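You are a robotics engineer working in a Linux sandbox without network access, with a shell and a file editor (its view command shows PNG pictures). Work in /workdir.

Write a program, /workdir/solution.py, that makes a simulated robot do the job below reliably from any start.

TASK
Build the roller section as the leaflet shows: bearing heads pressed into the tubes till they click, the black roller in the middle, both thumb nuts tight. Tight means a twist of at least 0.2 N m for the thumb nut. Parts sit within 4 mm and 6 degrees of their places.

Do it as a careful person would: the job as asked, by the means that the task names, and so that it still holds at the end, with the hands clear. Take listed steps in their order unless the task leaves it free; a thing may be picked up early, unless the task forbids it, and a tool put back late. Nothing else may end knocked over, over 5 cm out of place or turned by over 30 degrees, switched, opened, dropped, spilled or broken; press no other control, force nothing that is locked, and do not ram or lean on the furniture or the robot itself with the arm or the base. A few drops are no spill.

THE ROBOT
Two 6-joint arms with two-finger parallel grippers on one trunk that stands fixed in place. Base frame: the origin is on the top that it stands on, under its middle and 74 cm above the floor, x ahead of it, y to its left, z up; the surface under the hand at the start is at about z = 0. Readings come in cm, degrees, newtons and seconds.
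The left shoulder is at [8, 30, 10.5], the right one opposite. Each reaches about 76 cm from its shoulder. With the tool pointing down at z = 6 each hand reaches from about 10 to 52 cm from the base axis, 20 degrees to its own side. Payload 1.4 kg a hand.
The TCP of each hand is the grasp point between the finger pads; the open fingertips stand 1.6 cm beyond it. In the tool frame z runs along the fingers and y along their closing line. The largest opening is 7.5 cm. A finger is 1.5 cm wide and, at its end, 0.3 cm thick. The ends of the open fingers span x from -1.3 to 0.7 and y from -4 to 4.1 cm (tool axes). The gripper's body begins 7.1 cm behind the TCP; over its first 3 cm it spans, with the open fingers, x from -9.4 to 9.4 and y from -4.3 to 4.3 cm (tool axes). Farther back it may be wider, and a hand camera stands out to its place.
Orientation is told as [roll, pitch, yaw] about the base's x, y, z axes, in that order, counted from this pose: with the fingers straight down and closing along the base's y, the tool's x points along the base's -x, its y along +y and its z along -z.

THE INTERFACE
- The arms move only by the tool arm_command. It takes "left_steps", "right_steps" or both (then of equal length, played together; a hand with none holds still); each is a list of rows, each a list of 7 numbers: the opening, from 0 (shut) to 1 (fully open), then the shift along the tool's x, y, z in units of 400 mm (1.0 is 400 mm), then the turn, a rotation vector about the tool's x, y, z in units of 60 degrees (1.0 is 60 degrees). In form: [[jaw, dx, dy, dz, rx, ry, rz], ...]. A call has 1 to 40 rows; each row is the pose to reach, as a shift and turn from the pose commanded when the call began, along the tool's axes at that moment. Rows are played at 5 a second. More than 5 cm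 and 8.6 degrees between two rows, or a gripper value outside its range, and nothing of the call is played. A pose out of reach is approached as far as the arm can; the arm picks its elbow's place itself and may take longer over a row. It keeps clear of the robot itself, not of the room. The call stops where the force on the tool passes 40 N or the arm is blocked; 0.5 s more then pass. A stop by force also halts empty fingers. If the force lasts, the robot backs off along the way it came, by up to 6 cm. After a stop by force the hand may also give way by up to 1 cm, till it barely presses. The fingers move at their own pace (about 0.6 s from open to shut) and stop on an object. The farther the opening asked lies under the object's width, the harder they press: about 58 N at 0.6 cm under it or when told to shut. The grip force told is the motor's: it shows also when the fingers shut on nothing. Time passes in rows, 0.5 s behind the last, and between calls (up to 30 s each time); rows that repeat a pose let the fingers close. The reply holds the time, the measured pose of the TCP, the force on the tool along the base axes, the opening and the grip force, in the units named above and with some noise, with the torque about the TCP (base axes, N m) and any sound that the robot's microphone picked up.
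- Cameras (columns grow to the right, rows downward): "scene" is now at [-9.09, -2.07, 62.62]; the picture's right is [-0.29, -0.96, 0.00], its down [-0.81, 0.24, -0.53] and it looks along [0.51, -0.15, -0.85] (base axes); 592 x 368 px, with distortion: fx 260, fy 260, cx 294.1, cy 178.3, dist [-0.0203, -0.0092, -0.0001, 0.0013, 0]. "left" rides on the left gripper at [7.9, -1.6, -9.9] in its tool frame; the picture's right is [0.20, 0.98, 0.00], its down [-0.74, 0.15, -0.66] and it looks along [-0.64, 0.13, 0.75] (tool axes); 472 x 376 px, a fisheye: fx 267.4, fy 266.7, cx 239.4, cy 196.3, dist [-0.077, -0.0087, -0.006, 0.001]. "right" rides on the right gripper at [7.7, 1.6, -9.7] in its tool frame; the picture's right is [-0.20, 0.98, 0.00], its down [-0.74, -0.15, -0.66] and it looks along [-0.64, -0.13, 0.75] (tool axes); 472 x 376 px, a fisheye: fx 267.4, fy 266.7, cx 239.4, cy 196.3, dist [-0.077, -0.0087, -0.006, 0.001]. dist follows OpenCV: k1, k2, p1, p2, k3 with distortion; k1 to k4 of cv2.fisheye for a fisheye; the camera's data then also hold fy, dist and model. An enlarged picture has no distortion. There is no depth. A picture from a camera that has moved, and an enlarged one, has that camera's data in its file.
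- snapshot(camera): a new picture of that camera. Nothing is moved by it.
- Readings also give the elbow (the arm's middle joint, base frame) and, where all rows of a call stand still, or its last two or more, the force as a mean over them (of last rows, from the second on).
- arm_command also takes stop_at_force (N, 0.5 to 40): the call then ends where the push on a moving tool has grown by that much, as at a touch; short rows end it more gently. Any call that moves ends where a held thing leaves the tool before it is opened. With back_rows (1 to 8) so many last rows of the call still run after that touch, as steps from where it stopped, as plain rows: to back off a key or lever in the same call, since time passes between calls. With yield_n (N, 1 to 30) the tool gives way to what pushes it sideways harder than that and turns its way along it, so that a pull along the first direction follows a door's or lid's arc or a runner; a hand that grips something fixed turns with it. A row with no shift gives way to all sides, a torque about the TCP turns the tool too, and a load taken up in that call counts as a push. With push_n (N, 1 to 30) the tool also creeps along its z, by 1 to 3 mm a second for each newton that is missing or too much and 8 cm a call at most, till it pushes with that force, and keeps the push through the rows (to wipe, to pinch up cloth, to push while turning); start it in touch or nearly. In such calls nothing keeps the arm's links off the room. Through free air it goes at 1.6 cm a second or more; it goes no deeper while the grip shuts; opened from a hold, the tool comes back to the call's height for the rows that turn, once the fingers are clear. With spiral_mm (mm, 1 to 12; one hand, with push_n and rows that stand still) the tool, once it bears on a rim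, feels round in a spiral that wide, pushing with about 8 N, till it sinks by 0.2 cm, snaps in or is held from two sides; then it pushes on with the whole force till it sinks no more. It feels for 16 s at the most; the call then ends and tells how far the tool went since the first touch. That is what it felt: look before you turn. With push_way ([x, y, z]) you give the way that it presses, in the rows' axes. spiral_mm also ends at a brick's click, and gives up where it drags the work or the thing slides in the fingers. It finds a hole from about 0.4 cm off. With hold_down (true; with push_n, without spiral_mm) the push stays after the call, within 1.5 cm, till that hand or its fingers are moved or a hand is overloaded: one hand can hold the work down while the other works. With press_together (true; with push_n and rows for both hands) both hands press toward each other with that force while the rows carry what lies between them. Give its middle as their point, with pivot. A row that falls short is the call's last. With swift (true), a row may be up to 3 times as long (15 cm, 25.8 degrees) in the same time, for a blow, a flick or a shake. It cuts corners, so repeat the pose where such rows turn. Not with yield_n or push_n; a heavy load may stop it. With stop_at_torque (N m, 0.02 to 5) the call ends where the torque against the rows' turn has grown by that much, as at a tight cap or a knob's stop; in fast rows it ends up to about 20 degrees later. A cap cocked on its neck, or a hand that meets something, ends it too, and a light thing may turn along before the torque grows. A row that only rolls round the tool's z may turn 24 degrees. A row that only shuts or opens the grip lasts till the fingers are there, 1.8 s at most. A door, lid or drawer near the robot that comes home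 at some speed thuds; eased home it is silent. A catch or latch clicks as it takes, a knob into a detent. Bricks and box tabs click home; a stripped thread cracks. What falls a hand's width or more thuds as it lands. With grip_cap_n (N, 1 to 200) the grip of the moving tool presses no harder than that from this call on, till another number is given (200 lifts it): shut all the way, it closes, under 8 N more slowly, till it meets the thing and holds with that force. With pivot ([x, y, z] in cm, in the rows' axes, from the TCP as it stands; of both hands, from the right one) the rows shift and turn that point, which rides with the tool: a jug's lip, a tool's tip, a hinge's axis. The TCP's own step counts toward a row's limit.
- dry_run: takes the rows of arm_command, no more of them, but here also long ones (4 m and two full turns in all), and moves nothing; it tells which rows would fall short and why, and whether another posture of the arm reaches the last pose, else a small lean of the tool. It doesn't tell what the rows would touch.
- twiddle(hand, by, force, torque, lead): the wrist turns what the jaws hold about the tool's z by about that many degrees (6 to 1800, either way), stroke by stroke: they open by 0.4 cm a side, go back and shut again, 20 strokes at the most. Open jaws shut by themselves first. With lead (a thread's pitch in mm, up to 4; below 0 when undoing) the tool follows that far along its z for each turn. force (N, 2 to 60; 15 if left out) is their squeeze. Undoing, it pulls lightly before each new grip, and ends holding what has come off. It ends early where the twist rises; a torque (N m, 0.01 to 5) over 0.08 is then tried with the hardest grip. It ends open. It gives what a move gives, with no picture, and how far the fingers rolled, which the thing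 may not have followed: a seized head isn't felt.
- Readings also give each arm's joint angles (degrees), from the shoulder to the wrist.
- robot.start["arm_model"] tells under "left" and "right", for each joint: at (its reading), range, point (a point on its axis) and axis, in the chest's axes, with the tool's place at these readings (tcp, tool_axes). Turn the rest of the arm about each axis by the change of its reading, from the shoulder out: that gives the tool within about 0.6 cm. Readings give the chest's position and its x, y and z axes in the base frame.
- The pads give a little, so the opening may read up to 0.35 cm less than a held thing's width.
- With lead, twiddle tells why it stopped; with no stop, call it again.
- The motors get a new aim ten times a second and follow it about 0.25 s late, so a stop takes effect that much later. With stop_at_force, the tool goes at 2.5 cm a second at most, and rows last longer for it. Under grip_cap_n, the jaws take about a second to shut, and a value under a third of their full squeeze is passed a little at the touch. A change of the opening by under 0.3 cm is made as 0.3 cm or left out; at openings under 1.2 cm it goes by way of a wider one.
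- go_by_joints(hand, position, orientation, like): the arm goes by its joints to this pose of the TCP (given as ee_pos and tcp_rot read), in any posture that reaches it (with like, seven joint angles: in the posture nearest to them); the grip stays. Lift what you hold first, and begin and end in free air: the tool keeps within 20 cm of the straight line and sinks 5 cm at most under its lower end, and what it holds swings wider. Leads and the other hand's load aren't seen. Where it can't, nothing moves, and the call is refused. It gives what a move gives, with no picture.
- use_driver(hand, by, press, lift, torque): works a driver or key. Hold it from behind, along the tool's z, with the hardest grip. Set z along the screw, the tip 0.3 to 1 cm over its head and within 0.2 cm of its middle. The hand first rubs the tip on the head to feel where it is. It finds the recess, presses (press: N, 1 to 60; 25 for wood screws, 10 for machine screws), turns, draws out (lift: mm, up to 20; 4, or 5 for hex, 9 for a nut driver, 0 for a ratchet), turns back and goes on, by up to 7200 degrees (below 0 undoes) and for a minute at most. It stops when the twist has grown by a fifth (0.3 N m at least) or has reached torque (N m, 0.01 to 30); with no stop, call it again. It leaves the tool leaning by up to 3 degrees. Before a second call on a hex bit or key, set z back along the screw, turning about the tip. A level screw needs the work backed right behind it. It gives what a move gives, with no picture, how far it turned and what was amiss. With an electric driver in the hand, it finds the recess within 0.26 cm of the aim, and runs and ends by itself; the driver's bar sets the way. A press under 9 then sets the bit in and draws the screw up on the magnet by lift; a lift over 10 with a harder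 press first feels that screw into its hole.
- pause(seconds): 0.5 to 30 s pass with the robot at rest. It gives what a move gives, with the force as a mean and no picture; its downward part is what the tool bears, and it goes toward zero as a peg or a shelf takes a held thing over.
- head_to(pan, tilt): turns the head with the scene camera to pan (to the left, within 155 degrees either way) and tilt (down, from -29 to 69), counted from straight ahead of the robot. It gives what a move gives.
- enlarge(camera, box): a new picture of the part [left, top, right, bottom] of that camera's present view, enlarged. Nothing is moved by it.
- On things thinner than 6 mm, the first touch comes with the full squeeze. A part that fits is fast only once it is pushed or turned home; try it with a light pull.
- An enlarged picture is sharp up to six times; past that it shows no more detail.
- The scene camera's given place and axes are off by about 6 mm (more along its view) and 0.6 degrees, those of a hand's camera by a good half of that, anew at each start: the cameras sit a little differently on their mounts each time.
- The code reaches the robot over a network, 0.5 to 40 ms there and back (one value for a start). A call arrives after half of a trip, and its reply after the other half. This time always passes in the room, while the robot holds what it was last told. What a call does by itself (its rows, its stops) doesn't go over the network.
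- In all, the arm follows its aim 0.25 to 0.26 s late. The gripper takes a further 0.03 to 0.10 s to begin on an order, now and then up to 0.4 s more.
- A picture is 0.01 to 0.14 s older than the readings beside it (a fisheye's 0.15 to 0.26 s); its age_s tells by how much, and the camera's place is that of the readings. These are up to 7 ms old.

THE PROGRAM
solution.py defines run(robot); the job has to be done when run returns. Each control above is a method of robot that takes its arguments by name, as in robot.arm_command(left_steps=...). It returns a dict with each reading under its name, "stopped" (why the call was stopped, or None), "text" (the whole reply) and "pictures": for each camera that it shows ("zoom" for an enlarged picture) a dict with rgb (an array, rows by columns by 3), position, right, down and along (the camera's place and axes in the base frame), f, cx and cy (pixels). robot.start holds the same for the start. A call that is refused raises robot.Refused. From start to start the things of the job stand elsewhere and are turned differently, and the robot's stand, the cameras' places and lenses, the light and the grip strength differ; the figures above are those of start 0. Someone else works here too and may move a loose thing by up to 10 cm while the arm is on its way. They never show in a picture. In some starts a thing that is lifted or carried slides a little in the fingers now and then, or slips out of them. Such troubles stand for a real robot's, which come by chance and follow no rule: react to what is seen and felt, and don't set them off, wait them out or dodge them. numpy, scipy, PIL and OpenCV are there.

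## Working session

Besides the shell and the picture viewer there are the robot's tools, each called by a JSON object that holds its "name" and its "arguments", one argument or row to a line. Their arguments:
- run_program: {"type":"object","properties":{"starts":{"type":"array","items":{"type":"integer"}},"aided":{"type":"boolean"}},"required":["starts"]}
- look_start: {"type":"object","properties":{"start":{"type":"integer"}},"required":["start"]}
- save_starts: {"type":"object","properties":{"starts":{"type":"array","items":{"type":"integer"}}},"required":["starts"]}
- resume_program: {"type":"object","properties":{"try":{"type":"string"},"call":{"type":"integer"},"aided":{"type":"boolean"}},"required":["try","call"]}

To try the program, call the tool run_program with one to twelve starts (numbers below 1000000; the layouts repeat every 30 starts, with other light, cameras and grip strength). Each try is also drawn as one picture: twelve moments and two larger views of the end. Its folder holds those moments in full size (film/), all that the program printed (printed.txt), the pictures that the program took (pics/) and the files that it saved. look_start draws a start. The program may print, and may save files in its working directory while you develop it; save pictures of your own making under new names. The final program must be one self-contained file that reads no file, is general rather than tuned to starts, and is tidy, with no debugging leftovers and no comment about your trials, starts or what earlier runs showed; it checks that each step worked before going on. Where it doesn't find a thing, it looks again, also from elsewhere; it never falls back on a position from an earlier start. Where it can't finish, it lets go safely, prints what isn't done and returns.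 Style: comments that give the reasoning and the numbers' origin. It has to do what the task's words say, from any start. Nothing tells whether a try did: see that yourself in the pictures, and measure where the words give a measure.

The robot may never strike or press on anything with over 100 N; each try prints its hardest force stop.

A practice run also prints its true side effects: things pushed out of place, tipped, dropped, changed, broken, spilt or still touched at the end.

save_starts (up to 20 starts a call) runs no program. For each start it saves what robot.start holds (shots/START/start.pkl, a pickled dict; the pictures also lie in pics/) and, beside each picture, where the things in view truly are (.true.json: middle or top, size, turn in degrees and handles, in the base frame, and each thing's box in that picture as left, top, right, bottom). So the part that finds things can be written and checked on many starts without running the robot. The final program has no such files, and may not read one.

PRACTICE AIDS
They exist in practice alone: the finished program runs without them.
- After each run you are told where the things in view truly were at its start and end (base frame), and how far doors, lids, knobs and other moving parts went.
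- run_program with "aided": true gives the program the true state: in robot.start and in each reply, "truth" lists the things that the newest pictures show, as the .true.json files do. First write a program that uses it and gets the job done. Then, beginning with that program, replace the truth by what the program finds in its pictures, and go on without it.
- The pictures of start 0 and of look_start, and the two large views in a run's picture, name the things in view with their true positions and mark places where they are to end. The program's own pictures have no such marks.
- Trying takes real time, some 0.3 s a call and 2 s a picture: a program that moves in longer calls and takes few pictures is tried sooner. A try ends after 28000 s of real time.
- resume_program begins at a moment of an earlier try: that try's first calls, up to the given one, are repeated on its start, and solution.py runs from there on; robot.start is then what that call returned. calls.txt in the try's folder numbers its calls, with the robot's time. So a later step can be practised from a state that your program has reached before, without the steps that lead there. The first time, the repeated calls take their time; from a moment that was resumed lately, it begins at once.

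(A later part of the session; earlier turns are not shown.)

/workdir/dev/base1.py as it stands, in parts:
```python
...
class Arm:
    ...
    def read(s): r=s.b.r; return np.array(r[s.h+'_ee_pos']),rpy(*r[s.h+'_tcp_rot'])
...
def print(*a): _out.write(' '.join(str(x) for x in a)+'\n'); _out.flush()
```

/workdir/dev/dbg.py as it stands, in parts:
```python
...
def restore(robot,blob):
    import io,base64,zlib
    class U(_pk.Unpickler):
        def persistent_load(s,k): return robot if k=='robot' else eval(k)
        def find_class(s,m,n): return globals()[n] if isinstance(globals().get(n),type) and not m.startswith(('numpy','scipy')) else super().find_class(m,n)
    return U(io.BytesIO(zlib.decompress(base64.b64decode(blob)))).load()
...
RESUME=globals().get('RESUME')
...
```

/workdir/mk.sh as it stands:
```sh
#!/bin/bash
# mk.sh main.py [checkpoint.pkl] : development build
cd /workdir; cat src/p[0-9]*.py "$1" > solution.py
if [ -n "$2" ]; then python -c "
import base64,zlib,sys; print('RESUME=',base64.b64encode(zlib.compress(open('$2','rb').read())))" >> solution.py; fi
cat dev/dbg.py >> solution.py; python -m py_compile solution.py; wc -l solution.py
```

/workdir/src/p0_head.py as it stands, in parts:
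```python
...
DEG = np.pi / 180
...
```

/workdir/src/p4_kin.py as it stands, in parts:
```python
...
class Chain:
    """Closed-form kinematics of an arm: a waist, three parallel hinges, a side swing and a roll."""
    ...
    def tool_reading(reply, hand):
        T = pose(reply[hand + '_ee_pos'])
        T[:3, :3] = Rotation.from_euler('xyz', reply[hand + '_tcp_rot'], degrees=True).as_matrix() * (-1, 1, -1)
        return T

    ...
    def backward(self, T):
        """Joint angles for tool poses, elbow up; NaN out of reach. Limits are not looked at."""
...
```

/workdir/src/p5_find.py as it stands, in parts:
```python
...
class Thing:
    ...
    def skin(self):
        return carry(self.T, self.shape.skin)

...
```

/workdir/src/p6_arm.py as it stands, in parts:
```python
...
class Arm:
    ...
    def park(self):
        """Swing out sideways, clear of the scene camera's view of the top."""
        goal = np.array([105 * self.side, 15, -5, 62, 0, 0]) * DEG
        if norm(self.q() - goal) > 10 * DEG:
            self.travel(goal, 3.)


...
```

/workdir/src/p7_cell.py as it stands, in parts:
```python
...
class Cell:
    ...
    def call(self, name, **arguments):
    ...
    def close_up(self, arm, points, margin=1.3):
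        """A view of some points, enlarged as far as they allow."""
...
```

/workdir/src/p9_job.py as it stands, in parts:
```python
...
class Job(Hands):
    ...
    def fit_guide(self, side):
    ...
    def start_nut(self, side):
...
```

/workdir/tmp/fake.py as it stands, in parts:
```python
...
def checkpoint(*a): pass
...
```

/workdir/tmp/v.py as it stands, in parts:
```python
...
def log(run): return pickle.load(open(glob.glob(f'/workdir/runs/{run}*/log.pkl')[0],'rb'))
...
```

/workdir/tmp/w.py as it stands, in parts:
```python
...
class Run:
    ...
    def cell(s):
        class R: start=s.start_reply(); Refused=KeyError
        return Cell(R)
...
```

View /workdir/runs/019_start0/survey0.png

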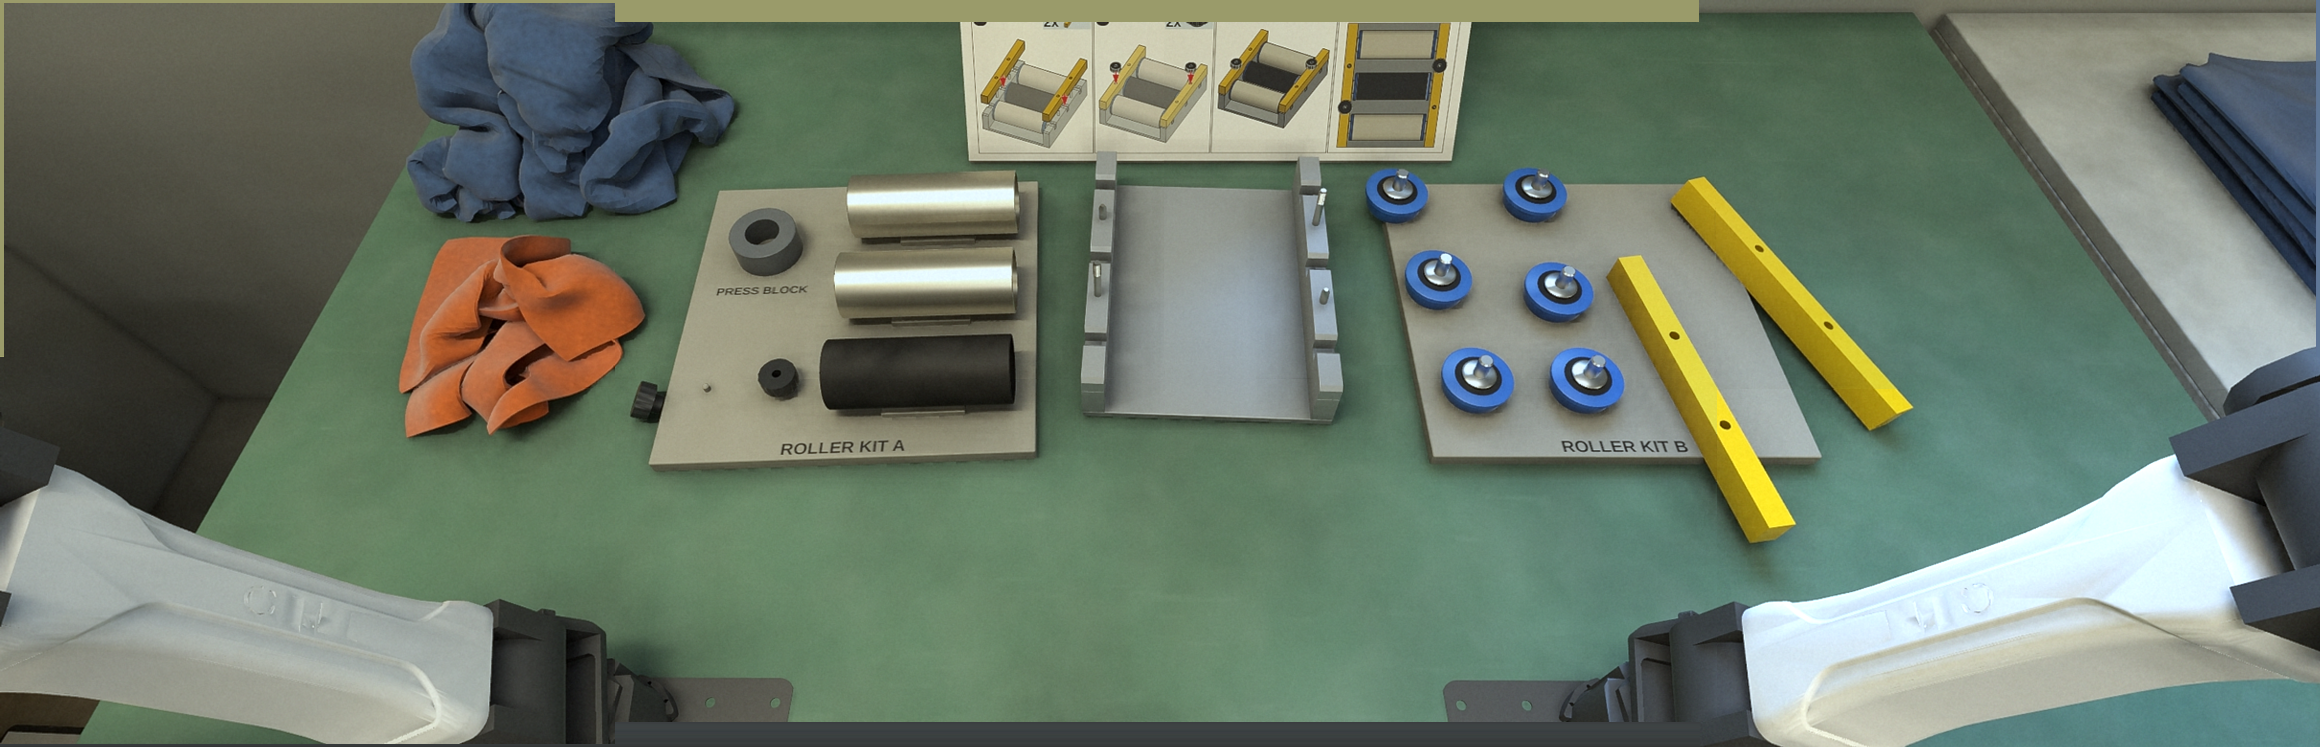

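```bash
cd /workdir; grep -v "  >" runs/019_start0/out.txt | cut -c1-190 | sed -n 1,400p | grep -v settle | head -150; cat tmp/fake.py
```

```text
[14|11] 1.37 [54.83 -8.23 -0.17]
[14|11] 1.09 [43.2  27.9   1.46]
[14|11] black tube 1.35 [30.24 13.97  3.68]
[14|11] steel tube 1.30 [46.23 14.52  3.71]
[14|11] steel tube 1.30 [38.19 14.23  3.77]
[14|11] side guide 1.38 [ 29.37 -40.93   2.61]
[14|11] side guide 1.37 [ 37.81 -50.75   2.33]
[14|11] bearing head 1.19 [ 30.43 -26.     2.67]
[14|11] bearing head 1.19 [ 30.36 -33.85   2.72]
[14|11] bearing head 1.19 [ 39.82 -24.97   2.55]
[14|11] bearing head 1.19 [ 38.55 -33.95   2.57]
[14|11] bearing head 1.18 [ 48.15 -22.93   3.17]
[14|11] bearing head 1.11 [ 48.77 -34.6    2.56]
[14|11] thumb nut 1.30 [30.54 24.54  2.06]
[14|11] thumb nut 1.04 [28.27 33.2   2.84]
[14|11] viewpoints 240
[17|46] cal left 0.71 275 [-1.57  0.61 -0.63  0.    0.03 -0.04]
[20|50] cal left 0.71 380 [ 0.38 -0.17  0.55 -0.01  0.01  0.  ]
[23|55] cal left 0.73 254 [-0.06  0.13  0.18 -0.01  0.01  0.  ]
[26|60] cal left 0.79 223 [-0.26 -0.16 -0.12  0.    0.01 -0.  ]
[29|66] cal left 0.75 330 [ 0.1  -0.19  0.06 -0.   -0.    0.  ]
[32|74] cal left 0.68 304 [ 0.04  0.09  0.12  0.   -0.    0.  ]
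[35|80] cal left 0.76 236 [-0.1  -0.17 -0.07 -0.   -0.   -0.  ]
[38|84] cal left 0.77 268 [-0.04 -0.1  -0.02  0.    0.   -0.  ]
[38|84] errors left [-0.51  0.71  0.01 -3.2   2.26 -1.76 -0.66 -0.29  0.15  0.   -1.02 -0.    0.16 -0.16  0.28 -0.13 -0.04 -0.09] 0.75
[39|91] viewpoints 292
[42|96] cal right 0.80 337 [-0.6  -1.19 -2.76 -0.06 -0.02 -0.  ]
[45|102] cal right 0.73 225 [-0.38  3.42  1.13  0.08  0.   -0.01]
[48|106] cal right 0.71 338 [-0.04 -0.05  0.63  0.02  0.02  0.01]
[51|110] cal right 0.74 260 [0.09 0.04 0.   0.   0.   0.01]
[54|116] cal right 0.78 304 [0.17 0.19 0.19 0.   0.01 0.  ]
[57|120] cal right 0.73 256 [-0.1  -0.27  0.03 -0.01  0.    0.  ]
[60|125] cal right 0.78 298 [ 0.02 -0.01  0.07  0.   -0.   -0.  ]
[63|130] cal right 0.78 329 [ 0.02 -0.11  0.06 -0.   -0.   -0.  ]
[63|130] errors right [-0.89  0.87  0.01  4.9   1.82 -2.31  2.57 -0.03 -0.66 -0.17 -1.48 -0.   -0.14 -0.12 -1.21  0.12  0.05  0.05] 0.97
[64|138] CHECKPOINT calibrated
[64|138] plans [4.52 3.91 5.07 4.13 4.79]
[64|138] pick right bearing head [ 30.15 -25.81   3.11] 0.75 2.19 [-0.34  0.    2.69] [ 0.34  0.   -0.94]
[67|146]   sight bearing head 0.98 0.84 145 [ 0.21  0.09 -0.02] 0.74 err[ 0.36 -0.02 -0.02] t0
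[70|151]   took bearing head 0.86 1.00 [ 0.02  0.01 -0.07]
[73|154]   sight bearing head 0.95 0.96 122 [-0.04  0.02 -0.01] 0.15 err[ 0.41 -0.03 -0.02] t1
[73|154] pick left steel tube [38.22 14.24  3.73] 1.76 1.72 [0. 0. 3.] [ 0.98  0.   -0.17]
[76|160]   sight steel tube 0.94 0.90 83 [ 0.08  0.   -0.06] 0.52 err[ 0.4  -0.06 -0.03] t90
[79|165]   took steel tube 4.91 5.00 [ 0.01 -0.01 -0.2 ]
[82|169]   sight steel tube 0.89 0.72 64 [-0.04 -0.15  0.03] 0.31 err[ 0.42 -0.2   0.03] t90
[82|169] hover left steel tube 0.48 [24.  -7.   6.5]
[85|180]   sight steel tube 0.81 0.64 63 [ 0.02 -0.03  0.09] 0.45 err[ 0.35 -0.09 -0.12] t1
[89|185] hover right bearing head 1.44 [24.21 -6.88 12.79]
[92|189]   sight bearing head 0.95 0.93 121 [-0.    0.01  0.  ] 0.13 err[ 0.38  0.09 -0.12] t1
[92|189]   sight steel tube 0.72 0.47 58 [0.12 0.16 0.21] 1.11 err[ 0.48  0.05 -0.12] t2
[99|198]   entered [-0.04 -0.01  0.23]
[100|199]   push 10 [24.16 -6.6  13.07] [1.0, 2.0, 10.2] 
[101|200]   push 18 [23.97 -6.59 12.89] [1.7, 1.0, 16.8] 
[102|202]   push 24 [23.71 -6.76 12.52] [0.5, -0.2, 21.6] snap
[109|217]   sight steel tube 0.75 0.58 80 [-0.15 -0.09 -0.23] 1.84 err[ 0.29 -0.15  1.14] t1
[109|217] CHECKPOINT pressed 0
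[109|217] plans [3.97 3.58 4.2  4.07 4.58]
[109|217] hover left steel tube 5.50 [38.22 14.24  3.73]
[112|228]   sight steel tube 0.78 0.71 80 [ 0.01 -0.02  0.01] 0.14 err[0.42 1.04 0.06] t89
[119|238] pick right bearing head [ 30.09 -33.62   3.14] 0.75 3.25 [-0.34  0.    2.69] [ 0.34  0.   -0.94]
[122|244]   sight bearing head 0.96 0.81 145 [ 0.28  0.02 -0.04] 0.98 err[ 0.38 -0.1  -0.  ] t0
[125|248]   took bearing head 0.86 1.00 [-0.04 -0.03 -0.07]
[128|252]   sight bearing head 0.95 0.87 122 [-0.02  0.03 -0.07] 0.13 err[ 0.46 -0.1   0.02] t1
[128|252] pick left steel tube [38.25 15.41  3.66] 2.44 1.46 [ 0.  0. -3.] [-1.  0. -0.]
[131|259]   sight steel tube 0.86 0.91 94 [-0.    0.08  0.07] 0.82 err[0.35 1.09 0.05] t90
[134|265]   took steel tube 4.91 5.00 [-0.04  0.06 -0.04]
[137|269]   sight steel tube 0.82 0.67 65 [ 0.12 -0.03 -0.1 ] 0.87 err[ 0.33  1.1  -0.09] t90
[137|269] hover left steel tube 0.70 [24.   -7.    8.95]
[140|278]   sight steel tube 0.77 0.74 65 [-0.01  0.03  0.04] 0.40 err[ 0.25 -0.15 -1.22] t178
[144|283] hover right bearing head 2.43 [23.92 -6.88 15.24]
[147|288]   sight bearing head 0.94 0.96 121 [-0.01 -0.02  0.02] 0.08 err[ 0.41  0.03 -0.13] t1
[147|288]   sight steel tube 0.74 0.62 67 [0.13 0.2  0.17] 0.68 err[ 0.4   0.06 -1.28] t179
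[151|295]   entered [-0.06  0.02  0.26]
[152|296]   push 10 [23.84 -6.72 15.44] [1.0, 2.3, 8.6] 
[153|297]   push 18 [23.63 -6.67 15.29] [1.2, 0.0, 16.5] 
[154|299]   push 24 [23.41 -6.79 14.93] [0.9, -0.5, 20.3] snap
[161|314]   sight steel tube 0.77 0.70 85 [-0.13 -0.17 -0.17] 0.97 err[ 0.37 -0.17 -0.02] t179
[161|314] CHECKPOINT pressed 0
[161|314] hover left steel tube 2.91 [38.22 14.24  3.73]
[164|326]   sight steel tube 0.85 0.66 85 [-0.   -0.03  0.01] 0.12 err[ 0.44 -0.19  0.04] t91
[171|336] pick left steel tube [38.19 14.21  3.64] 1.18 0.67 [0. 0. 0.] [-0.87  0.   -0.5 ]
[174|343]   sight steel tube 0.89 0.96 208 [0.36 0.24 0.04] 0.61 err[ 0.55  0.15 -0.03] t90
[180|351]   took steel tube 4.88 5.00 [-0.07 -0.01 -0.1 ]
[183|355]   sight steel tube 0.82 0.83 164 [ 0.04 -0.21  0.01] 0.29 err[ 0.51 -0.11 -0.03] t90
[183|355] hover left steel tube 0.95 [47.03 -7.28  4.  ]
[186|360]   sight steel tube 0.79 0.75 148 [-0.03 -0.   -0.02] 2.47 err[ 0.25 -0.17 -0.14] t93
[186|360]   sight frame 0.77 1.00 143 [-0.03 -0.03 -0.06] 0.12 err[ 0.31 -0.09 -0.07] t0
[194|369]   sight steel tube 0.80 0.76 152 [ 0.01 -0.    0.01] 0.17 err[ 0.36 -0.11 -0.05] t90
[194|369]   sight frame 0.76 1.00 139 [0.02 0.02 0.06] 0.01 err[ 0.32 -0.07 -0.01] t0
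[203|382]   sight steel tube 0.79 0.82 105 [-0.01  0.01 -0.02] 0.17 err[ 0.27 -0.02 -0.28] t90
[203|382]   sight frame 0.74 1.00 130 [-0.04  0.04 -0.14] 0.12 err[ 0.29 -0.04 -0.15] t0
[203|382]   laid [-0.02 -0.08 -0.03 -0.   -0.08 -0.01]
[206|387] CHECKPOINT laid 0
[206|387] plans [4.52 3.91 5.07 4.13 4.79]
[206|387] pick right bearing head [ 39.37 -24.74   3.11] 0.75 2.19 [-0.34  0.    2.69] [ 0.34  0.   -0.94]
[209|394]   sight bearing head 0.99 0.86 145 [0.21 0.1  0.01] 0.75 err[ 0.39 -0.04  0.02] t0
[212|399]   took bearing head 0.86 1.00 [ 0.08  0.06 -0.09]
[215|403]   sight bearing head 0.95 0.96 123 [-0.01  0.05 -0.13] 0.22 err[ 0.4  -0.14 -0.06] t1
[215|403] pick left black tube [30.21 13.96  3.72] 1.83 1.72 [0. 0. 3.] [ 0.98  0.   -0.17]
[218|411]   sight black tube 1.00 1.00 80 [ 0.04 -0.06 -0.07] 0.20 err[ 0.35 -0.1  -0.05] t90
[221|416]   took black tube 4.91 5.00 [ 0.04  0.02 -0.06]
[224|419]   sight black tube 0.90 0.64 62 [ 0.1  -0.02  0.01] 0.19 err[ 0.43 -0.07 -0.04] t89
[224|419] hover left black tube 0.84 [24.  -7.   6.5]
[227|429]   sight black tube 0.89 0.84 62 [-0.   -0.01 -0.01] 0.42 err[ 0.34 -0.25 -0.11] t1
[232|435] hover right bearing head 1.35 [23.91 -6.96 12.81]
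[235|440]   sight bearing head 0.93 0.98 123 [-0.   -0.01  0.  ] 0.10 err[ 0.35  0.05 -0.12] t1
[235|440]   sight black tube 0.72 0.80 60 [0.04 0.22 0.21] 0.39 err[ 0.3   0.07 -0.11] t1
[240|447]   entered [-0.01 -0.04  0.2 ]
[241|448]   push 10 [23.92 -6.77 13.03] [0.7, 1.0, 8.5] 
[242|450]   push 18 [23.79 -6.8  12.91] [0.5, -0.4, 16.7] 
[243|451]   push 24 [23.48 -6.92 12.58] [1.4, 0.7, 21.0] snap
[250|466]   sight black tube 0.80 0.74 79 [-0.07 -0.18 -0.17] 0.85 err[ 0.29 -0.24  1.21] t1
[250|466] CHECKPOINT pressed 1
[250|466] plans [3.97 3.58 4.2  4.07 4.58]
[250|466] hover left black tube 5.08 [38.22 14.24  3.73]
[253|478]   sight black tube 0.77 0.58 80 [-0.01  0.01 -0.  ] 0.34 err[ 0.31  1.16 -0.05] t89
[259|487] pick right bearing head [ 48.21 -22.96   3.1 ] 0.75 3.25 [-0.34  0.    2.69] [ 0.34  0.   -0.94]
[262|493]   sight bearing head 0.98 0.89 144 [ 0.17  0.11 -0.09] 0.12 err[ 0.39 -0.05 -0.09] t0
[265|498]   took bearing head 0.86 1.00 [-0.02 -0.01 -0.14]
[268|502]   sight bearing head 0.95 0.91 124 [-0.02  0.04 -0.03] 0.20 err[ 0.44 -0.04  0.09] t1
[268|502] pick left black tube [38.16 15.49  3.64] 2.50 1.46 [ 0.  0. -3.] [-1.  0. -0.]
[271|510]   sight black tube 0.96 1.00 93 [ 0.12 -0.05  0.02] 0.07 err[ 0.48  1.14 -0.05] t90
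[274|515]   took black tube 4.91 5.00 [-0.02  0.02 -0.03]
[277|519]   sight black tube 0.85 1.00 68 [ 0.04  0.03 -0.03] 0.31 err[ 0.32  1.15 -0.03] t90
[277|519] hover left black tube 0.74 [24.   -7.    8.95]
[280|529]   sight black tube 0.85 0.87 68 [-0.   -0.01  0.01] 0.10 err[ 0.34 -0.14 -1.22] t178
[285|536] hover right bearing head 2.51 [23.84 -7.01 15.26]
[288|541]   sight bearing head 0.94 0.98 124 [-0. -0. -0.] 0.16 err[ 0.33  0.05 -0.03] t1
[288|541]   sight black tube 0.75 0.77 60 [0.03 0.21 0.2 ] 0.41 err[ 0.38  0.03 -1.22] t178
[293|548]   entered [-0.02 -0.01  0.15]
[294|549]   push 10 [23.72 -6.88 15.45] [0.8, 1.9, 8.1] 
[295|550]   push 18 [23.55 -6.89 15.3 ] [1.1, 0.9, 16.8] 
[296|552]   push 24 [23.26 -6.99 14.95] [0.8, 0.8, 21.8] snap
[303|567]   sight black tube 0.82 0.70 89 [-0.03 -0.19 -0.13] 0.54 err[ 0.31 -0.26  0.1 ] t180
[303|567] CHECKPOINT pressed 1
[303|567] hover left black tube 4.14 [39.49 -6.94  3.86]
[306|576]   sight black tube 0.78 0.82 87 [-0.    0.04  0.  ] 0.04 err[ 0.38 -0.11 -0.17] t93
[306|576]   sight frame 0.73 1.00 75 [ 0.03 -0.01 -0.07] 0.33 err[ 0.32 -0.03 -0.22] t0
[315|587]   sight black tube 0.80 0.82 87 [ 0.01 -0.   -0.01] 0.17 err[ 0.47 -0.   -0.17] t92
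[315|587]   sight frame 0.74 1.00 73 [0.08 0.11 0.02] 0.45 err[ 0.39  0.05 -0.2 ] t0
[324|598]   sight black tube 0.78 0.82 87 [ 0.01  0.01 -0.01] 0.16 err[ 0.56  0.08 -0.27] t92
[324|598]   sight frame 0.81 1.00 71 [ 0.08  0.13 -0.04] 0.23 err[ 0.47  0.16 -0.23] t0
[334|614]   sight black tube 0.73 0.86 84 [ 0.01  0.06 -0.01] 0.99 err[ 0.39 -0.03 -0.16] t91
[334|614]   sight frame 0.74 1.00 59 [-0.15 -0.23  0.17] 0.20 err[ 0.3  -0.07 -0.07] t0
[334|614]   laid [ 0.11  0.13  0.63 -0.14  0.14  0.96]
[337|619]   sight black tube 0.75 0.88 83 [0.   0.02 0.  ] 0.20 err[ 0.36  0.05 -0.09] t90
[337|619]   sight frame 0.77 1.00 62 [0.03 0.08 0.09] 0.09 err[0.33 0.01 0.03] t0
[346|629]   sight black tube 0.78 0.88 82 [ 0.   -0.02 -0.  ] 0.11 err[0.48 0.14 0.06] t89
[346|629]   sight frame 0.71 1.00 69 [0.06 0.08 0.2 ] 0.16 err[0.39 0.1  0.22] t0
[355|639]   sight black tube 0.73 0.81 86 [ 0.01  0.02 -0.01] 0.24 err[ 0.52  0.06 -0.03] t88
exec(open('/workdir/tmp/w.py').read())
import traceback
VERB=len(sys.argv)==2; LOG=[]
_note=note
def note(*a):
    if a[0] in('pick','hover','hand over','plans'): LOG.append(a)
    if VERB and 'settle' not in str(a[0]) and 'sight' not in str(a[0]): _note(f'[{F.t:.0f}]',*a)
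def true_error(*a): return ''
def checkpoint(*a): pass
class Fake:
    Refused=KeyError
    def __init__(s,start):
        s.start=start; s.r=dict(start,stopped=None,text=''); s.t=0; s.n=0
    def put(s,a,q):
        T=a.read.forward(q); s.r=dict(s.r); s.r[a.hand+'_ee_pos']=T[:3,3]; s.r[a.hand+'_tcp_rot']=Rotation.from_matrix(T[:3,:3]*(-1,1,-1)).as_euler('xyz',degrees=True); s.r['heard']=''
    def arm_command(s,left_steps=None,right_steps=None,**k):
        a=c.left if left_steps else c.right; rows=np.array(left_steps or right_steps); s.t+=.5+.2*len(rows); s.n+=1
        T=a.read.forward(a.aim)@pose(rows[-1,1:4]*40,rows[-1,4:]*60*DEG); q=a.read.backward(T); q=q-a.load(q)/STIFFNESS
        if not s.pushing: s.put(a,q)
        w=rows[-1,0]*OPEN; s.r[a.hand+'_grip_width']=w if w>0 else s.w[a.hand]-.15
        if s.pushing: s.r=dict(s.r,heard='snap')
        return s.r
    pushing=False; w={}
    def go_by_joints(s,**k): return s.r
    def pause(s,seconds): s.t+=1; return s.r
FRICTION*=0; LOAD_FRICTION*=0; SAG*=0; PLAY[:]=1e-7
_take=Hands.take
def take(s,arm,thing,grasp,width): F.w[arm.hand]=width; _take(s,arm,thing,grasp,width)
Hands.take=take
_push=Arm.push
def push(s,*a,**k):
    F.pushing=True; r=_push(s,*a,**k); F.pushing=False; return r
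Arm.push=push
Hands.sight=lambda s,view,thing,cov: Sight(thing.T,cov,1,1,99)
def look(s,arm,box=None): F.t+=1; return 1
Cell.look=look
def build(s):
    global c,F
    F=Fake(pickle.load(open(f'/workdir/shots/{s}/start.pkl','rb'))); c=Job(F); th=[]
    for a in c.arms: a.true.foot=nudged(a.read.foot,np.array([.5,0,0,0,-1*DEG,0]))
    for t in truth(s):
        if 'size' not in t: continue
        sh,T=tpose(t)
        if sh is None or any(x.shape is sh and norm(x.T[:3,3]-T[:3,3])<1 for x in th): continue
        if t['tilt']>5 and sh in(HEAD,NUT,GUIDE):
            m=np.array(t['centre']); ax=Z if sh is not GUIDE or t['tilt']<45 else None
            axis=spin(Z,RANDOM.uniform(0,6.3))[:3,0] if sh is not GUIDE else T[:3,2] if t['tilt']>45 else T[:3,1]
            T=pose(m)@spin(axis,t['tilt']*DEG)@pose(-m)@T
        th.append(Thing(sh,T))
    c.frame=[t for t in th if t.shape is FRAME][0]
    if c.frame.T[:3,0]@(1,-.3,0)<0: c.frame.T=c.frame.T@spin(Z,np.pi)
    B=[t for t in th if t.shape is BLACK[0]][0].T[:3,3]*(1,1,0); o=B-(29.9,14,0)
    th=[t for t in th if t.shape is not BOARD]+[Thing(BOARD,pose(o+(37.3,19.8,0))),Thing(BOARD,pose(o+(37.5,-35.5,0))),Thing(BLOCK,pose(o+(43,28,1.2))),Thing(LEAFLET,pose(o+(54.8,-8,0),LEAFLET_LEAN*DEG*Y))]
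    c.things=th; c.boards=th[-4:-2]; c.cradles=[t.T for t in th if t.shape in(STEEL[0],BLACK[0])]
    inv=pickle.load(open('/workdir/tmp/inv0.pkl','rb')); c.clutter=[Cloud(b+np.r_[o,0]) for b in inv['clutter']]
    g=np.array([(x,y,0,9.) for x in range(8,50,2) for y in range(-40,40,2)]); c.bare=g
    for a in c.arms: F.put(a,np.array([105*a.side,15,-5,62,0,0])*DEG); a.aim=np.array([105*a.side,15,-5,62,0,0])*DEG
    c.call('pause',seconds=1); return c
def brief():
    o=[]
    for a in LOG:
        o.append('|' if a[0]=='plans' else f"{dict(pick='^',hover='v').get(a[0],'>>')}{a[1][0].upper()}{a[2].split()[-1][0]}{a[4] if a[0]=='pick' else a[3]:.0f}")
    LOG.clear(); return ' '.join(o)
for s in map(int,sys.argv[1:]):
    c=build(s); t=time.time()
    try:
        for i in range(3): c.make_roller(i); LOG.append(('plans',))
        for side in(1,-1): c.fit_guide(side)
        for side in(1,-1):
            a,n,T=c.start_nut(side); LOG.append(('pick',a.hand,'deg',0,angle(a.tool()[:3,2],-Z)/DEG)); c.let_go(a,n); n.fitted=True
        e='ok'
    except Setback as x: e='SETBACK '+str(x)
    except Exception: e=traceback.format_exc()[-900:]
    print(s,e,f'sim {F.t:.0f} cpu {time.time()-t:.0f}',brief(),flush=True)
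```

```bash
cd /workdir; awk -F'[][|]' '$2>=183 && $2<=203' runs/019_start0/out.txt | cut -c1-170 | grep -v "  >"; echo ....; awk -F'[][|]' '$2>=303 && $2<=356' runs/019_start0/out.txt | cut -c1-170| grep -v "  >"; cat tmp/w.py; cat tmp/fits.py
```

```text
[183|355]   sight steel tube 0.82 0.83 164 [ 0.04 -0.21  0.01] 0.29 err[ 0.51 -0.11 -0.03] t90
[183|355] hover left steel tube 0.95 [47.03 -7.28  4.  ]
[186|360]   sight steel tube 0.79 0.75 148 [-0.03 -0.   -0.02] 2.47 err[ 0.25 -0.17 -0.14] t93
[186|360]   sight frame 0.77 1.00 143 [-0.03 -0.03 -0.06] 0.12 err[ 0.31 -0.09 -0.07] t0
[187|363]    settle 0.44 [ 0.29 -0.15  0.72]
[188|364]    settle 0.42 [ 0.27 -0.14  0.69]
[189|365]    settle 0.28 [ 0.08 -0.17  0.49]
[190|366]    settle 0.12 [ 0.01 -0.11  0.07]
[191|367]    settle 0.09 [ 0.07 -0.01  0.09]
[192|368]    settle 0.07 [0.05 0.01 0.09]
[194|369]   sight steel tube 0.80 0.76 152 [ 0.01 -0.    0.01] 0.17 err[ 0.36 -0.11 -0.05] t90
[194|369]   sight frame 0.76 1.00 139 [0.02 0.02 0.06] 0.01 err[ 0.32 -0.07 -0.01] t0
[194|369]    settle 0.09 [0.06 0.03 0.14]
[195|371]    settle 0.07 [0.06 0.01 0.09]
[196|372]    settle 0.13 [-0.02 -0.1   0.2 ]
[197|372]    settle 0.14 [ 0.08 -0.07  0.22]
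[198|373]    settle 0.13 [ 0.07 -0.06  0.22]
[199|374]    settle 0.16 [ 0.08 -0.09  0.27]
[200|375]    settle 0.14 [ 0.06 -0.07  0.24]
[203|382]   sight steel tube 0.79 0.82 105 [-0.01  0.01 -0.02] 0.17 err[ 0.27 -0.02 -0.28] t90
[203|382]   sight frame 0.74 1.00 130 [-0.04  0.04 -0.14] 0.12 err[ 0.29 -0.04 -0.15] t0
[203|382]   laid [-0.02 -0.08 -0.03 -0.   -0.08 -0.01]
....
[303|567]   sight black tube 0.82 0.70 89 [-0.03 -0.19 -0.13] 0.54 err[ 0.31 -0.26  0.1 ] t180
[303|567] CHECKPOINT pressed 1
[303|567] hover left black tube 4.14 [39.49 -6.94  3.86]
[306|576]   sight black tube 0.78 0.82 87 [-0.    0.04  0.  ] 0.04 err[ 0.38 -0.11 -0.17] t93
[306|576]   sight frame 0.73 1.00 75 [ 0.03 -0.01 -0.07] 0.33 err[ 0.32 -0.03 -0.22] t0
[307|580]    settle 0.90 [-0.09  0.8  -0.88]
[308|581]    settle 0.84 [-0.17  0.74 -0.83]
[309|582]    settle 0.80 [-0.27  0.66 -0.87]
[310|583]    settle 0.78 [-0.27  0.63 -0.88]
[311|584]    settle 0.77 [-0.27  0.62 -0.9 ]
[312|585]    settle 0.78 [-0.22  0.65 -0.86]
[313|586]    settle 0.79 [-0.15  0.69 -0.84]
[315|587]   sight black tube 0.80 0.82 87 [ 0.01 -0.   -0.01] 0.17 err[ 0.47 -0.   -0.17] t92
[315|587]   sight frame 0.74 1.00 73 [0.08 0.11 0.02] 0.45 err[ 0.39  0.05 -0.2 ] t0
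[316|591]    settle 0.82 [-0.02  0.73 -0.85]
[317|592]    settle 0.78 [-0.01  0.69 -0.79]
[318|593]    settle 0.70 [-0.12  0.6  -0.8 ]
[319|594]    settle 0.64 [-0.16  0.52 -0.81]
[320|595]    settle 0.67 [-0.18  0.55 -0.82]
[321|596]    settle 0.64 [-0.17  0.52 -0.82]
[322|596]    settle 0.64 [-0.16  0.51 -0.83]
[324|598]   sight black tube 0.78 0.82 87 [ 0.01  0.01 -0.01] 0.16 err[ 0.56  0.08 -0.27] t92
[324|598]   sight frame 0.81 1.00 71 [ 0.08  0.13 -0.04] 0.23 err[ 0.47  0.16 -0.23] t0
[325|601]    settle 0.68 [-0.1   0.56 -0.92]
[326|602]    settle 0.68 [-0.11  0.57 -0.87]
[327|603]    settle 0.43 [-0.05 -0.02  1.1 ]
[328|604]    settle 0.42 [0.08 0.03 1.05]
[329|605]    settle 0.42 [ 0.09 -0.    1.05]
[330|606]    settle 0.39 [0.07 0.06 0.99]
[331|607]    settle 0.40 [0.09 0.04 0.99]
[334|614]   sight black tube 0.73 0.86 84 [ 0.01  0.06 -0.01] 0.99 err[ 0.39 -0.03 -0.16] t91
[334|614]   sight frame 0.74 1.00 59 [-0.15 -0.23  0.17] 0.20 err[ 0.3  -0.07 -0.07] t0
[334|614]   laid [ 0.11  0.13  0.63 -0.14  0.14  0.96]
[337|619]   sight black tube 0.75 0.88 83 [0.   0.02 0.  ] 0.20 err[ 0.36  0.05 -0.09] t90
[337|619]   sight frame 0.77 1.00 62 [0.03 0.08 0.09] 0.09 err[0.33 0.01 0.03] t0
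[338|622]    settle 0.63 [ 0.08 -0.14  1.52]
[339|623]    settle 0.61 [ 0.07 -0.13  1.46]
[340|624]    settle 0.59 [ 0.06 -0.11  1.44]
[341|625]    settle 0.58 [ 0.05 -0.1   1.41]
[342|626]    settle 0.55 [ 0.12 -0.11  1.32]
[343|627]    settle 0.50 [ 0.17 -0.19  1.08]
[344|628]    settle 0.53 [ 0.22 -0.24  1.05]
[346|629]   sight black tube 0.78 0.88 82 [ 0.   -0.02 -0.  ] 0.11 err[0.48 0.14 0.06] t89
[346|629]   sight frame 0.71 1.00 69 [0.06 0.08 0.2 ] 0.16 err[0.39 0.1  0.22] t0
[347|632]    settle 0.76 [0.73 0.   0.65]
[348|633]    settle 0.71 [ 0.69 -0.    0.52]
[349|634]    settle 0.52 [ 0.43 -0.16  0.65]
[350|635]    settle 0.64 [ 0.43 -0.45  0.17]
[351|636]    settle 0.63 [ 0.42 -0.44  0.18]
[352|637]    settle 0.56 [ 0.31 -0.44  0.15]
[353|638]    settle 0.54 [ 0.27 -0.44  0.14]
[355|639]   sight black tube 0.73 0.81 86 [ 0.01  0.02 -0.01] 0.24 err[ 0.52  0.06 -0.03] t88
[355|639]   sight frame 0.70 1.00 71 [ 0.14 -0.04 -0.16] 0.33 err[0.54 0.09 0.07] t0
[356|642]    settle 0.39 [ 0.22 -0.29  0.27]
import sys,pickle,json,time,glob
for f in sorted(glob.glob('/workdir/src/p[0-9]*.py')): exec(compile(open(f).read(),f,'exec'))
src=open('/workdir/tmp/v.py').read(); exec(src[src.index('np.set_print'):])
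def note(*a): print(*[f'{x:.2f}' if isinstance(x,(float,np.floating)) else x for x in a])
class Run:
    def __init__(s,name):
        s.dir=glob.glob(f'/workdir/runs/{name}*')[0] if not glob.glob(f'/workdir/runs/{name}') else f'/workdir/runs/{name}'; d=pickle.load(open(s.dir+'/dbg.pkl','rb')); s.__dict__.update(d); s.start=int(s.dir.split('start')[1].split('_')[0])
    def picture(s,i):
        p=dict(s.views[i][0]); n=p['rgb']
        f=s.dir+'/'+n if isinstance(n,str) else sorted((f for f in glob.glob(f'{s.dir}/pics/*.png') if '/000_' not in f),key=lambda f:int(f.split('/')[-1].split('_')[0]))[n-1]
        p['rgb']=cv2.imread(f)[...,::-1].copy(); return p
    def view(s,i): return View(s.picture(i),*s.views[i][1:])
    def start_reply(s):
        r=dict(s.log[0][2]); r['pictures']={c:dict(p,rgb=np.zeros(p['rgb'],np.uint8)) for c,p in r['pictures'].items()}; return r
    def cell(s):
        class R: start=s.start_reply(); Refused=KeyError
        return Cell(R)
    def shape(s,n): return eval(n)
    def show(s,f,size=450,**k):
        v=s.view(f['view']); return overlay(v,[(s.shape(f['shape']),f['T'])],others=[O(s.shape(n),T) for n,T in f['others'] if n],size=size,label=f"{f['n']} {f['shape']} {f['edges']:.2f} {f['colour']:.2f} {f['count']}",**k)
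def tiles_of(d,first=0,n=8):
    fs=sorted(glob.glob(d+'/pics/*_zoom.png'),key=lambda f:int(f.split('/')[-1].split('_')[0]))[first:first+n]
    return [dict(json.load(open(f[:-3]+'json')),rgb=cv2.imread(f)[...,::-1].copy()) for f in fs]
def surveys(names):
    for name in names:
        d=f'/workdir/runs/{name}'; t=tiles_of(d); R=Run(name); yield R.start,View(stitched(t),camera_pose(t[0]),R.views[0][2])
SURVEYS=['013_start0','013_start2','013_start8','013_start14','013_start17','013_start18','012_start13']
exec(open('/workdir/tmp/w.py').read())
R=Run(sys.argv[1]); a=[int(x) for x in sys.argv[2:]]; lo,hi=(a+[10**6])[:2] if a else (0,10**6)
best={}
for f in R.fits:
    k=(f['view'],f['shape'],tuple(f['guess'][:3,3].round(3)))
    if lo<=f['n']<=hi and (k not in best or f['edges']+.5*min(f['colour'],.8)>best[k]['edges']+.5*min(best[k]['colour'],.8)): best[k]=f
fs=list(best.values())[:16]; sheet([R.show(f,size=400 if len(fs)>4 else 470) for f in fs],cols=4)
```

```bash
cd /workdir; cat > tmp/g2.py <<'E'
exec(open('/workdir/tmp/w.py').read())
R=Run(sys.argv[1]); hand=sys.argv[2]; a,b=map(int,sys.argv[3:5]); c=R.cell(); arm=getattr(c,hand)
for i in range(a,b):
    n,k,r=R.log[i]
    if hand+'_ee_pos' not in r: continue
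    q=arm.read.backward(Chain.tool_reading(r,hand))
    ex=[l for l in r['text'].split('\n') if l and not l.startswith(('left_','right_','time_s','chest','head pan')) and 'joints allow a turn' not in l]
    print(i,n[:5],len(k.get(hand+'_steps',[])),np.array(r[hand+'_ee_pos']),(q/DEG).round(1),r[hand+'_contact_force'],r[hand+'_moment'],' '.join(ex)[:80])
E
OMP_NUM_THREADS=1 python tmp/g2.py 019_start0 left 303 345
```

```text
304 arm_c 29 [39.69 -9.74  6.85] [-59.2  52.3 -43.3  63.3  21.3  38.3] [0.2, 1.7, -2.0] [-0.12, 0.08, 0.01] 
305 pause 0 [39.65 -9.72  6.85] [-59.2  52.2 -43.2  63.2  21.4  38.1] [-0.9, 0.9, -1.3] [-0.26, 0.03, -0.01] 
307 arm_c 14 [39.9  -9.5   6.86] [-59.   50.5 -39.9  60.6  21.6  38.5] [0.7, -3.0, -1.6] [-0.22, 0.07, -0.03] 
308 arm_c 2 [39.88 -9.48  6.76] [-59.1  51.2 -40.7  61.3  22.   38.4] [-2.9, 2.8, -0.6] [-0.35, 0.03, -0.06] 
309 arm_c 2 [39.87 -9.49  6.8 ] [-59.2  51.7 -41.7  62.1  22.6  38.4] [-3.6, 3.9, 0.7] [-0.35, 0.01, -0.05] 
310 arm_c 2 [39.89 -9.49  6.86] [-59.3  51.6 -41.6  62.   22.9  38.4] [0.5, -0.9, 0.4] [-0.28, 0.04, -0.04] 
311 arm_c 2 [39.91 -9.48  6.87] [-59.7  51.3 -40.5  61.   24.3  38.5] [1.4, -3.0, 3.4] [-0.3, 0.04, -0.07] 
312 arm_c 2 [39.89 -9.44  6.77] [-59.5  51.4 -40.6  61.2  23.9  38.3] [-1.3, 2.0, 3.8] [-0.42, -0.06, -0.05] 
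313 arm_c 2 [39.9  -9.41  6.75] [-59.4  51.5 -40.8  61.4  23.6  38.4] [-1.8, 1.2, 4.9] [-0.46, 0.0, -0.06] 
314 pause 0 [39.89 -9.4   6.75] [-59.4  51.4 -40.7  61.4  23.6  38.4] [-2.7, 1.2, 3.6] [-0.46, -0.02, -0.06] 
316 arm_c 14 [39.92 -9.35  6.79] [-59.3  49.7 -37.6  58.7  23.5  38.3] [0.2, -2.7, -0.3] [-0.3, 0.03, -0.01] 
317 arm_c 2 [39.88 -9.32  6.7 ] [-59.4  49.8 -37.5  58.8  23.6  38.4] [-2.4, 0.5, 1.7] [-0.42, 0.05, -0.05] 
318 arm_c 2 [39.88 -9.32  6.71] [-59.6  49.9 -37.5  58.8  24.2  38.4] [-2.8, 0.5, 3.5] [-0.42, 0.09, -0.05] 
319 arm_c 2 [39.88 -9.31  6.72] [-59.7  49.9 -37.4  58.6  24.7  38.4] [-2.3, 1.0, 3.8] [-0.45, 0.06, -0.09] 
320 arm_c 2 [39.89 -9.32  6.73] [-59.7  50.  -37.5  58.7  24.7  38.6] [-1.2, 0.1, 3.6] [-0.4, 0.05, -0.02] 
321 arm_c 2 [39.88 -9.28  6.72] [-59.9  50.1 -37.5  58.8  25.2  38.7] [-3.6, 1.9, 3.6] [-0.45, 0.07, -0.05] 
322 arm_c 2 [39.88 -9.28  6.74] [-60.   50.1 -37.5  58.8  25.8  38.6] [-2.2, -1.2, 5.0] [-0.46, 0.12, -0.06] 
323 pause 0 [39.89 -9.27  6.74] [-60.   50.1 -37.3  58.6  25.9  38.6] [-1.6, 0.0, 3.5] [-0.48, 0.07, -0.07] 
325 arm_c 13 [39.92 -9.25  6.81] [-60.1  49.  -35.3  56.7  26.5  38.3] [0.7, -3.6, 2.9] [-0.34, 0.06, -0.07] 
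326 arm_c 2 [39.93 -9.24  6.72] [-60.3  49.5 -35.8  57.1  27.2  38.5] [-4.4, 2.2, 5.6] [-0.53, 0.1, -0.07] 
327 arm_c 2 [39.86 -8.68  4.78] [-60.3  51.4 -34.7  57.   28.   39.1] [0.2, -1.8, 3.8] [-0.66, 0.46, -0.21] 
328 arm_c 2 [39.81 -8.64  4.85] [-60.1  51.1 -34.5  57.   27.3  39. ] [2.9, -4.4, -0.2] [-0.15, 0.01, 0.05] 
329 arm_c 2 [39.82 -8.6   4.87] [-60.1  51.  -34.3  56.9  27.4  38.9] [1.1, -3.8, -3.1] [-0.06, -0.05, -0.08] 
330 arm_c 2 [39.83 -8.64  4.88] [-60.1  51.1 -34.6  57.   27.4  38.7] [2.3, -5.2, -3.8] [-0.07, -0.04, -0.1] 
331 arm_c 2 [39.82 -8.61  4.89] [-60.1  51.  -34.5  57.1  27.4  38.6] [2.5, -5.3, -3.6] [-0.09, -0.03, -0.09] 
332 arm_c 27 [39.8  -8.69  4.6 ] [-59.9  49.4 -31.1  53.7  26.4  38.5] [-0.3, -3.6, 3.6] [-0.17, 0.26, -0.16] 
333 pause 0 [39.8  -8.69  4.59] [-59.9  49.4 -31.1  53.7  26.4  38.5] [0.6, -3.3, 2.9] [-0.19, 0.24, -0.16] 
335 arm_c 14 [39.77 -8.57  4.68] [-59.7  52.8 -38.   60.2  26.   37.7] [-1.9, 1.7, -2.3] [-0.25, 0.01, -0.23] 
336 pause 0 [39.77 -8.57  4.68] [-59.7  52.8 -38.   60.2  26.   37.7] [-1.1, 1.0, -3.4] [-0.15, 0.03, -0.17] 
338 arm_c 10 [39.75 -8.56  4.62] [-59.3  54.3 -41.4  63.2  24.4  37.6] [-1.4, 0.6, -2.9] [-0.11, -0.01, -0.04] 
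339 arm_c 2 [39.63 -8.73  4.73] [-59.5  54.  -41.1  62.9  24.5  37.7] [2.3, -1.6, -4.1] [-0.15, 0.01, -0.05] 
340 arm_c 2 [39.6  -8.77  4.76] [-59.6  54.  -41.1  62.9  24.5  37.8] [3.5, -4.1, -5.0] [-0.18, 0.06, -0.05] 
341 arm_c 2 [39.59 -8.78  4.78] [-59.6  54.  -41.2  62.9  24.4  37.6] [4.5, -2.7, -3.3] [-0.2, 0.02, -0.06] 
342 arm_c 2 [39.51 -8.77  4.88] [-59.8  53.9 -41.1  63.   25.   37.4] [2.8, -2.4, -4.1] [-0.18, 0.01, -0.02] 
343 arm_c 2 [39.46 -8.69  5.12] [-59.8  53.5 -40.8  63.1  24.9  37.5] [1.3, -3.7, -4.5] [-0.21, 0.0, 0.0] 
344 arm_c 2 [39.41 -8.63  5.11] [-59.8  53.7 -41.1  63.5  25.   37.4] [0.0, 0.5, -4.8] [-0.2, -0.01, -0.08] 
```

```bash
cd /workdir; cat > dev/x7.py <<'E'
def run(robot):
    c=restore(robot,RESUME); c.__class__=Job; c.call('pause',seconds=.5)
    for side in (1,-1): c.fit_guide(side); checkpoint(c,'guide')
    for a in c.arms: a.park()
    a,n,T=c.start_nut(1); checkpoint(c,'nut')
    c.close_up(None,n.skin(),4)
E
./mk.sh dev/x7.py runs/019_start0/ck64.pkl
```

```text
1899 solution.py
```

{"name": "resume_program", "arguments": {
  "try": "019_start0",
  "call": 64,
  "aided": true
}}

```text
start 0: the program ran to its end; ended at 252 s after 75 calls; force stops 0; side effects: bed nut0 is still touched; picture: runs/020_start0/film.png
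truly, at the start (base frame, cm): roller frame middle [39.2, -6.9, 4.4], turned -92.0 degrees; steel roller tube middle [45.9, 14.6, 3.7], turned 2.0 degrees; rubber roller tube middle [29.9, 14.0, 3.7], turned 2.0 degrees; steel roller tube middle [37.9, 14.3, 3.7], turned 2.0 degrees; side guide middle [29.4, -40.9, 2.4], turned 98.0 degrees; side guide middle [37.9, -50.7, 2.1], turned 113.0 degrees; bearing head middle [48.0, -22.8, 3.1], turned -136.0 degrees; bearing head middle [48.1, -34.1, 3.1], turned -168.0 degrees; bearing head middle [39.2, -24.6, 3.1], turned -107.0 degrees; bearing head middle [38.0, -33.5, 3.1], turned 90.0 degrees; bearing head middle [30.0, -25.7, 3.1], turned 90.0 degrees; bearing head middle [30.0, -33.5, 3.1], turned 90.0 degrees; thumb nut middle [28.9, 34.0, 1.2], turned -170.0 degrees; thumb nut middle [30.1, 24.5, 2.1], turned 92.0 degrees; bearing board middle [37.5, -35.5, 0.6], turned -90.0 degrees; tube board middle [37.3, 19.8, 1.8], turned -88.0 degrees
truly, at the end (base frame, cm): roller frame middle [39.2, -6.9, 4.4], turned -92.0 degrees; steel roller tube middle [45.9, 14.6, 3.7], turned 2.0 degrees; rubber roller tube middle [29.9, 14.0, 3.7], turned 2.0 degrees; steel roller tube middle [37.9, 14.3, 3.7], turned 2.0 degrees; side guide middle [39.6, 1.3, 6.2], turned 89.0 degrees; side guide middle [38.9, -15.0, 6.2], turned 88.0 degrees; bearing head middle [48.0, -22.8, 3.1], turned -136.0 degrees; bearing head middle [48.1, -34.1, 3.1], turned -168.0 degrees; bearing head middle [39.2, -24.6, 3.1], turned -107.0 degrees; bearing head middle [38.0, -33.5, 3.1], turned 90.0 degrees; bearing head middle [30.0, -25.7, 3.1], turned 90.0 degrees; bearing head middle [30.0, -33.5, 3.1], turned 90.0 degrees; thumb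 nut middle [28.8, 33.9, 4.1], turned -170.0 degrees; thumb nut middle [30.1, 24.5, 2.1], turned 92.0 degrees; orange wiper middle [35.2, 45.7, 1.9], its own corners [[25.3, 43.6, 2.6], [26.5, 51.3, 0.1], [45.1, 55.6, 0.1], [32.3, 41.2, 1.0]], 28% lying open; tube board middle [37.3, 19.8, 1.8], turned -88.0 degrees
Traceback (most recent call last):
  File "solution.py", line 1896, in run
    try: _run(_Proxy(robot))
         ~~~~^^^^^^^^^^^^^^^
  File "solution.py", line 1825, in run
    a,n,T=c.start_nut(1); checkpoint(c,'nut')
          ~~~~~~~~~~~^^^
  File "solution.py", line 1797, in start_nut
    arm = self.fetch(nut, goal)
  File "solution.py", line 1603, in fetch
    raise Setback(f'the {thing.name} cannot be turned')
_sol.Setback: the thumb nut cannot be turned
```

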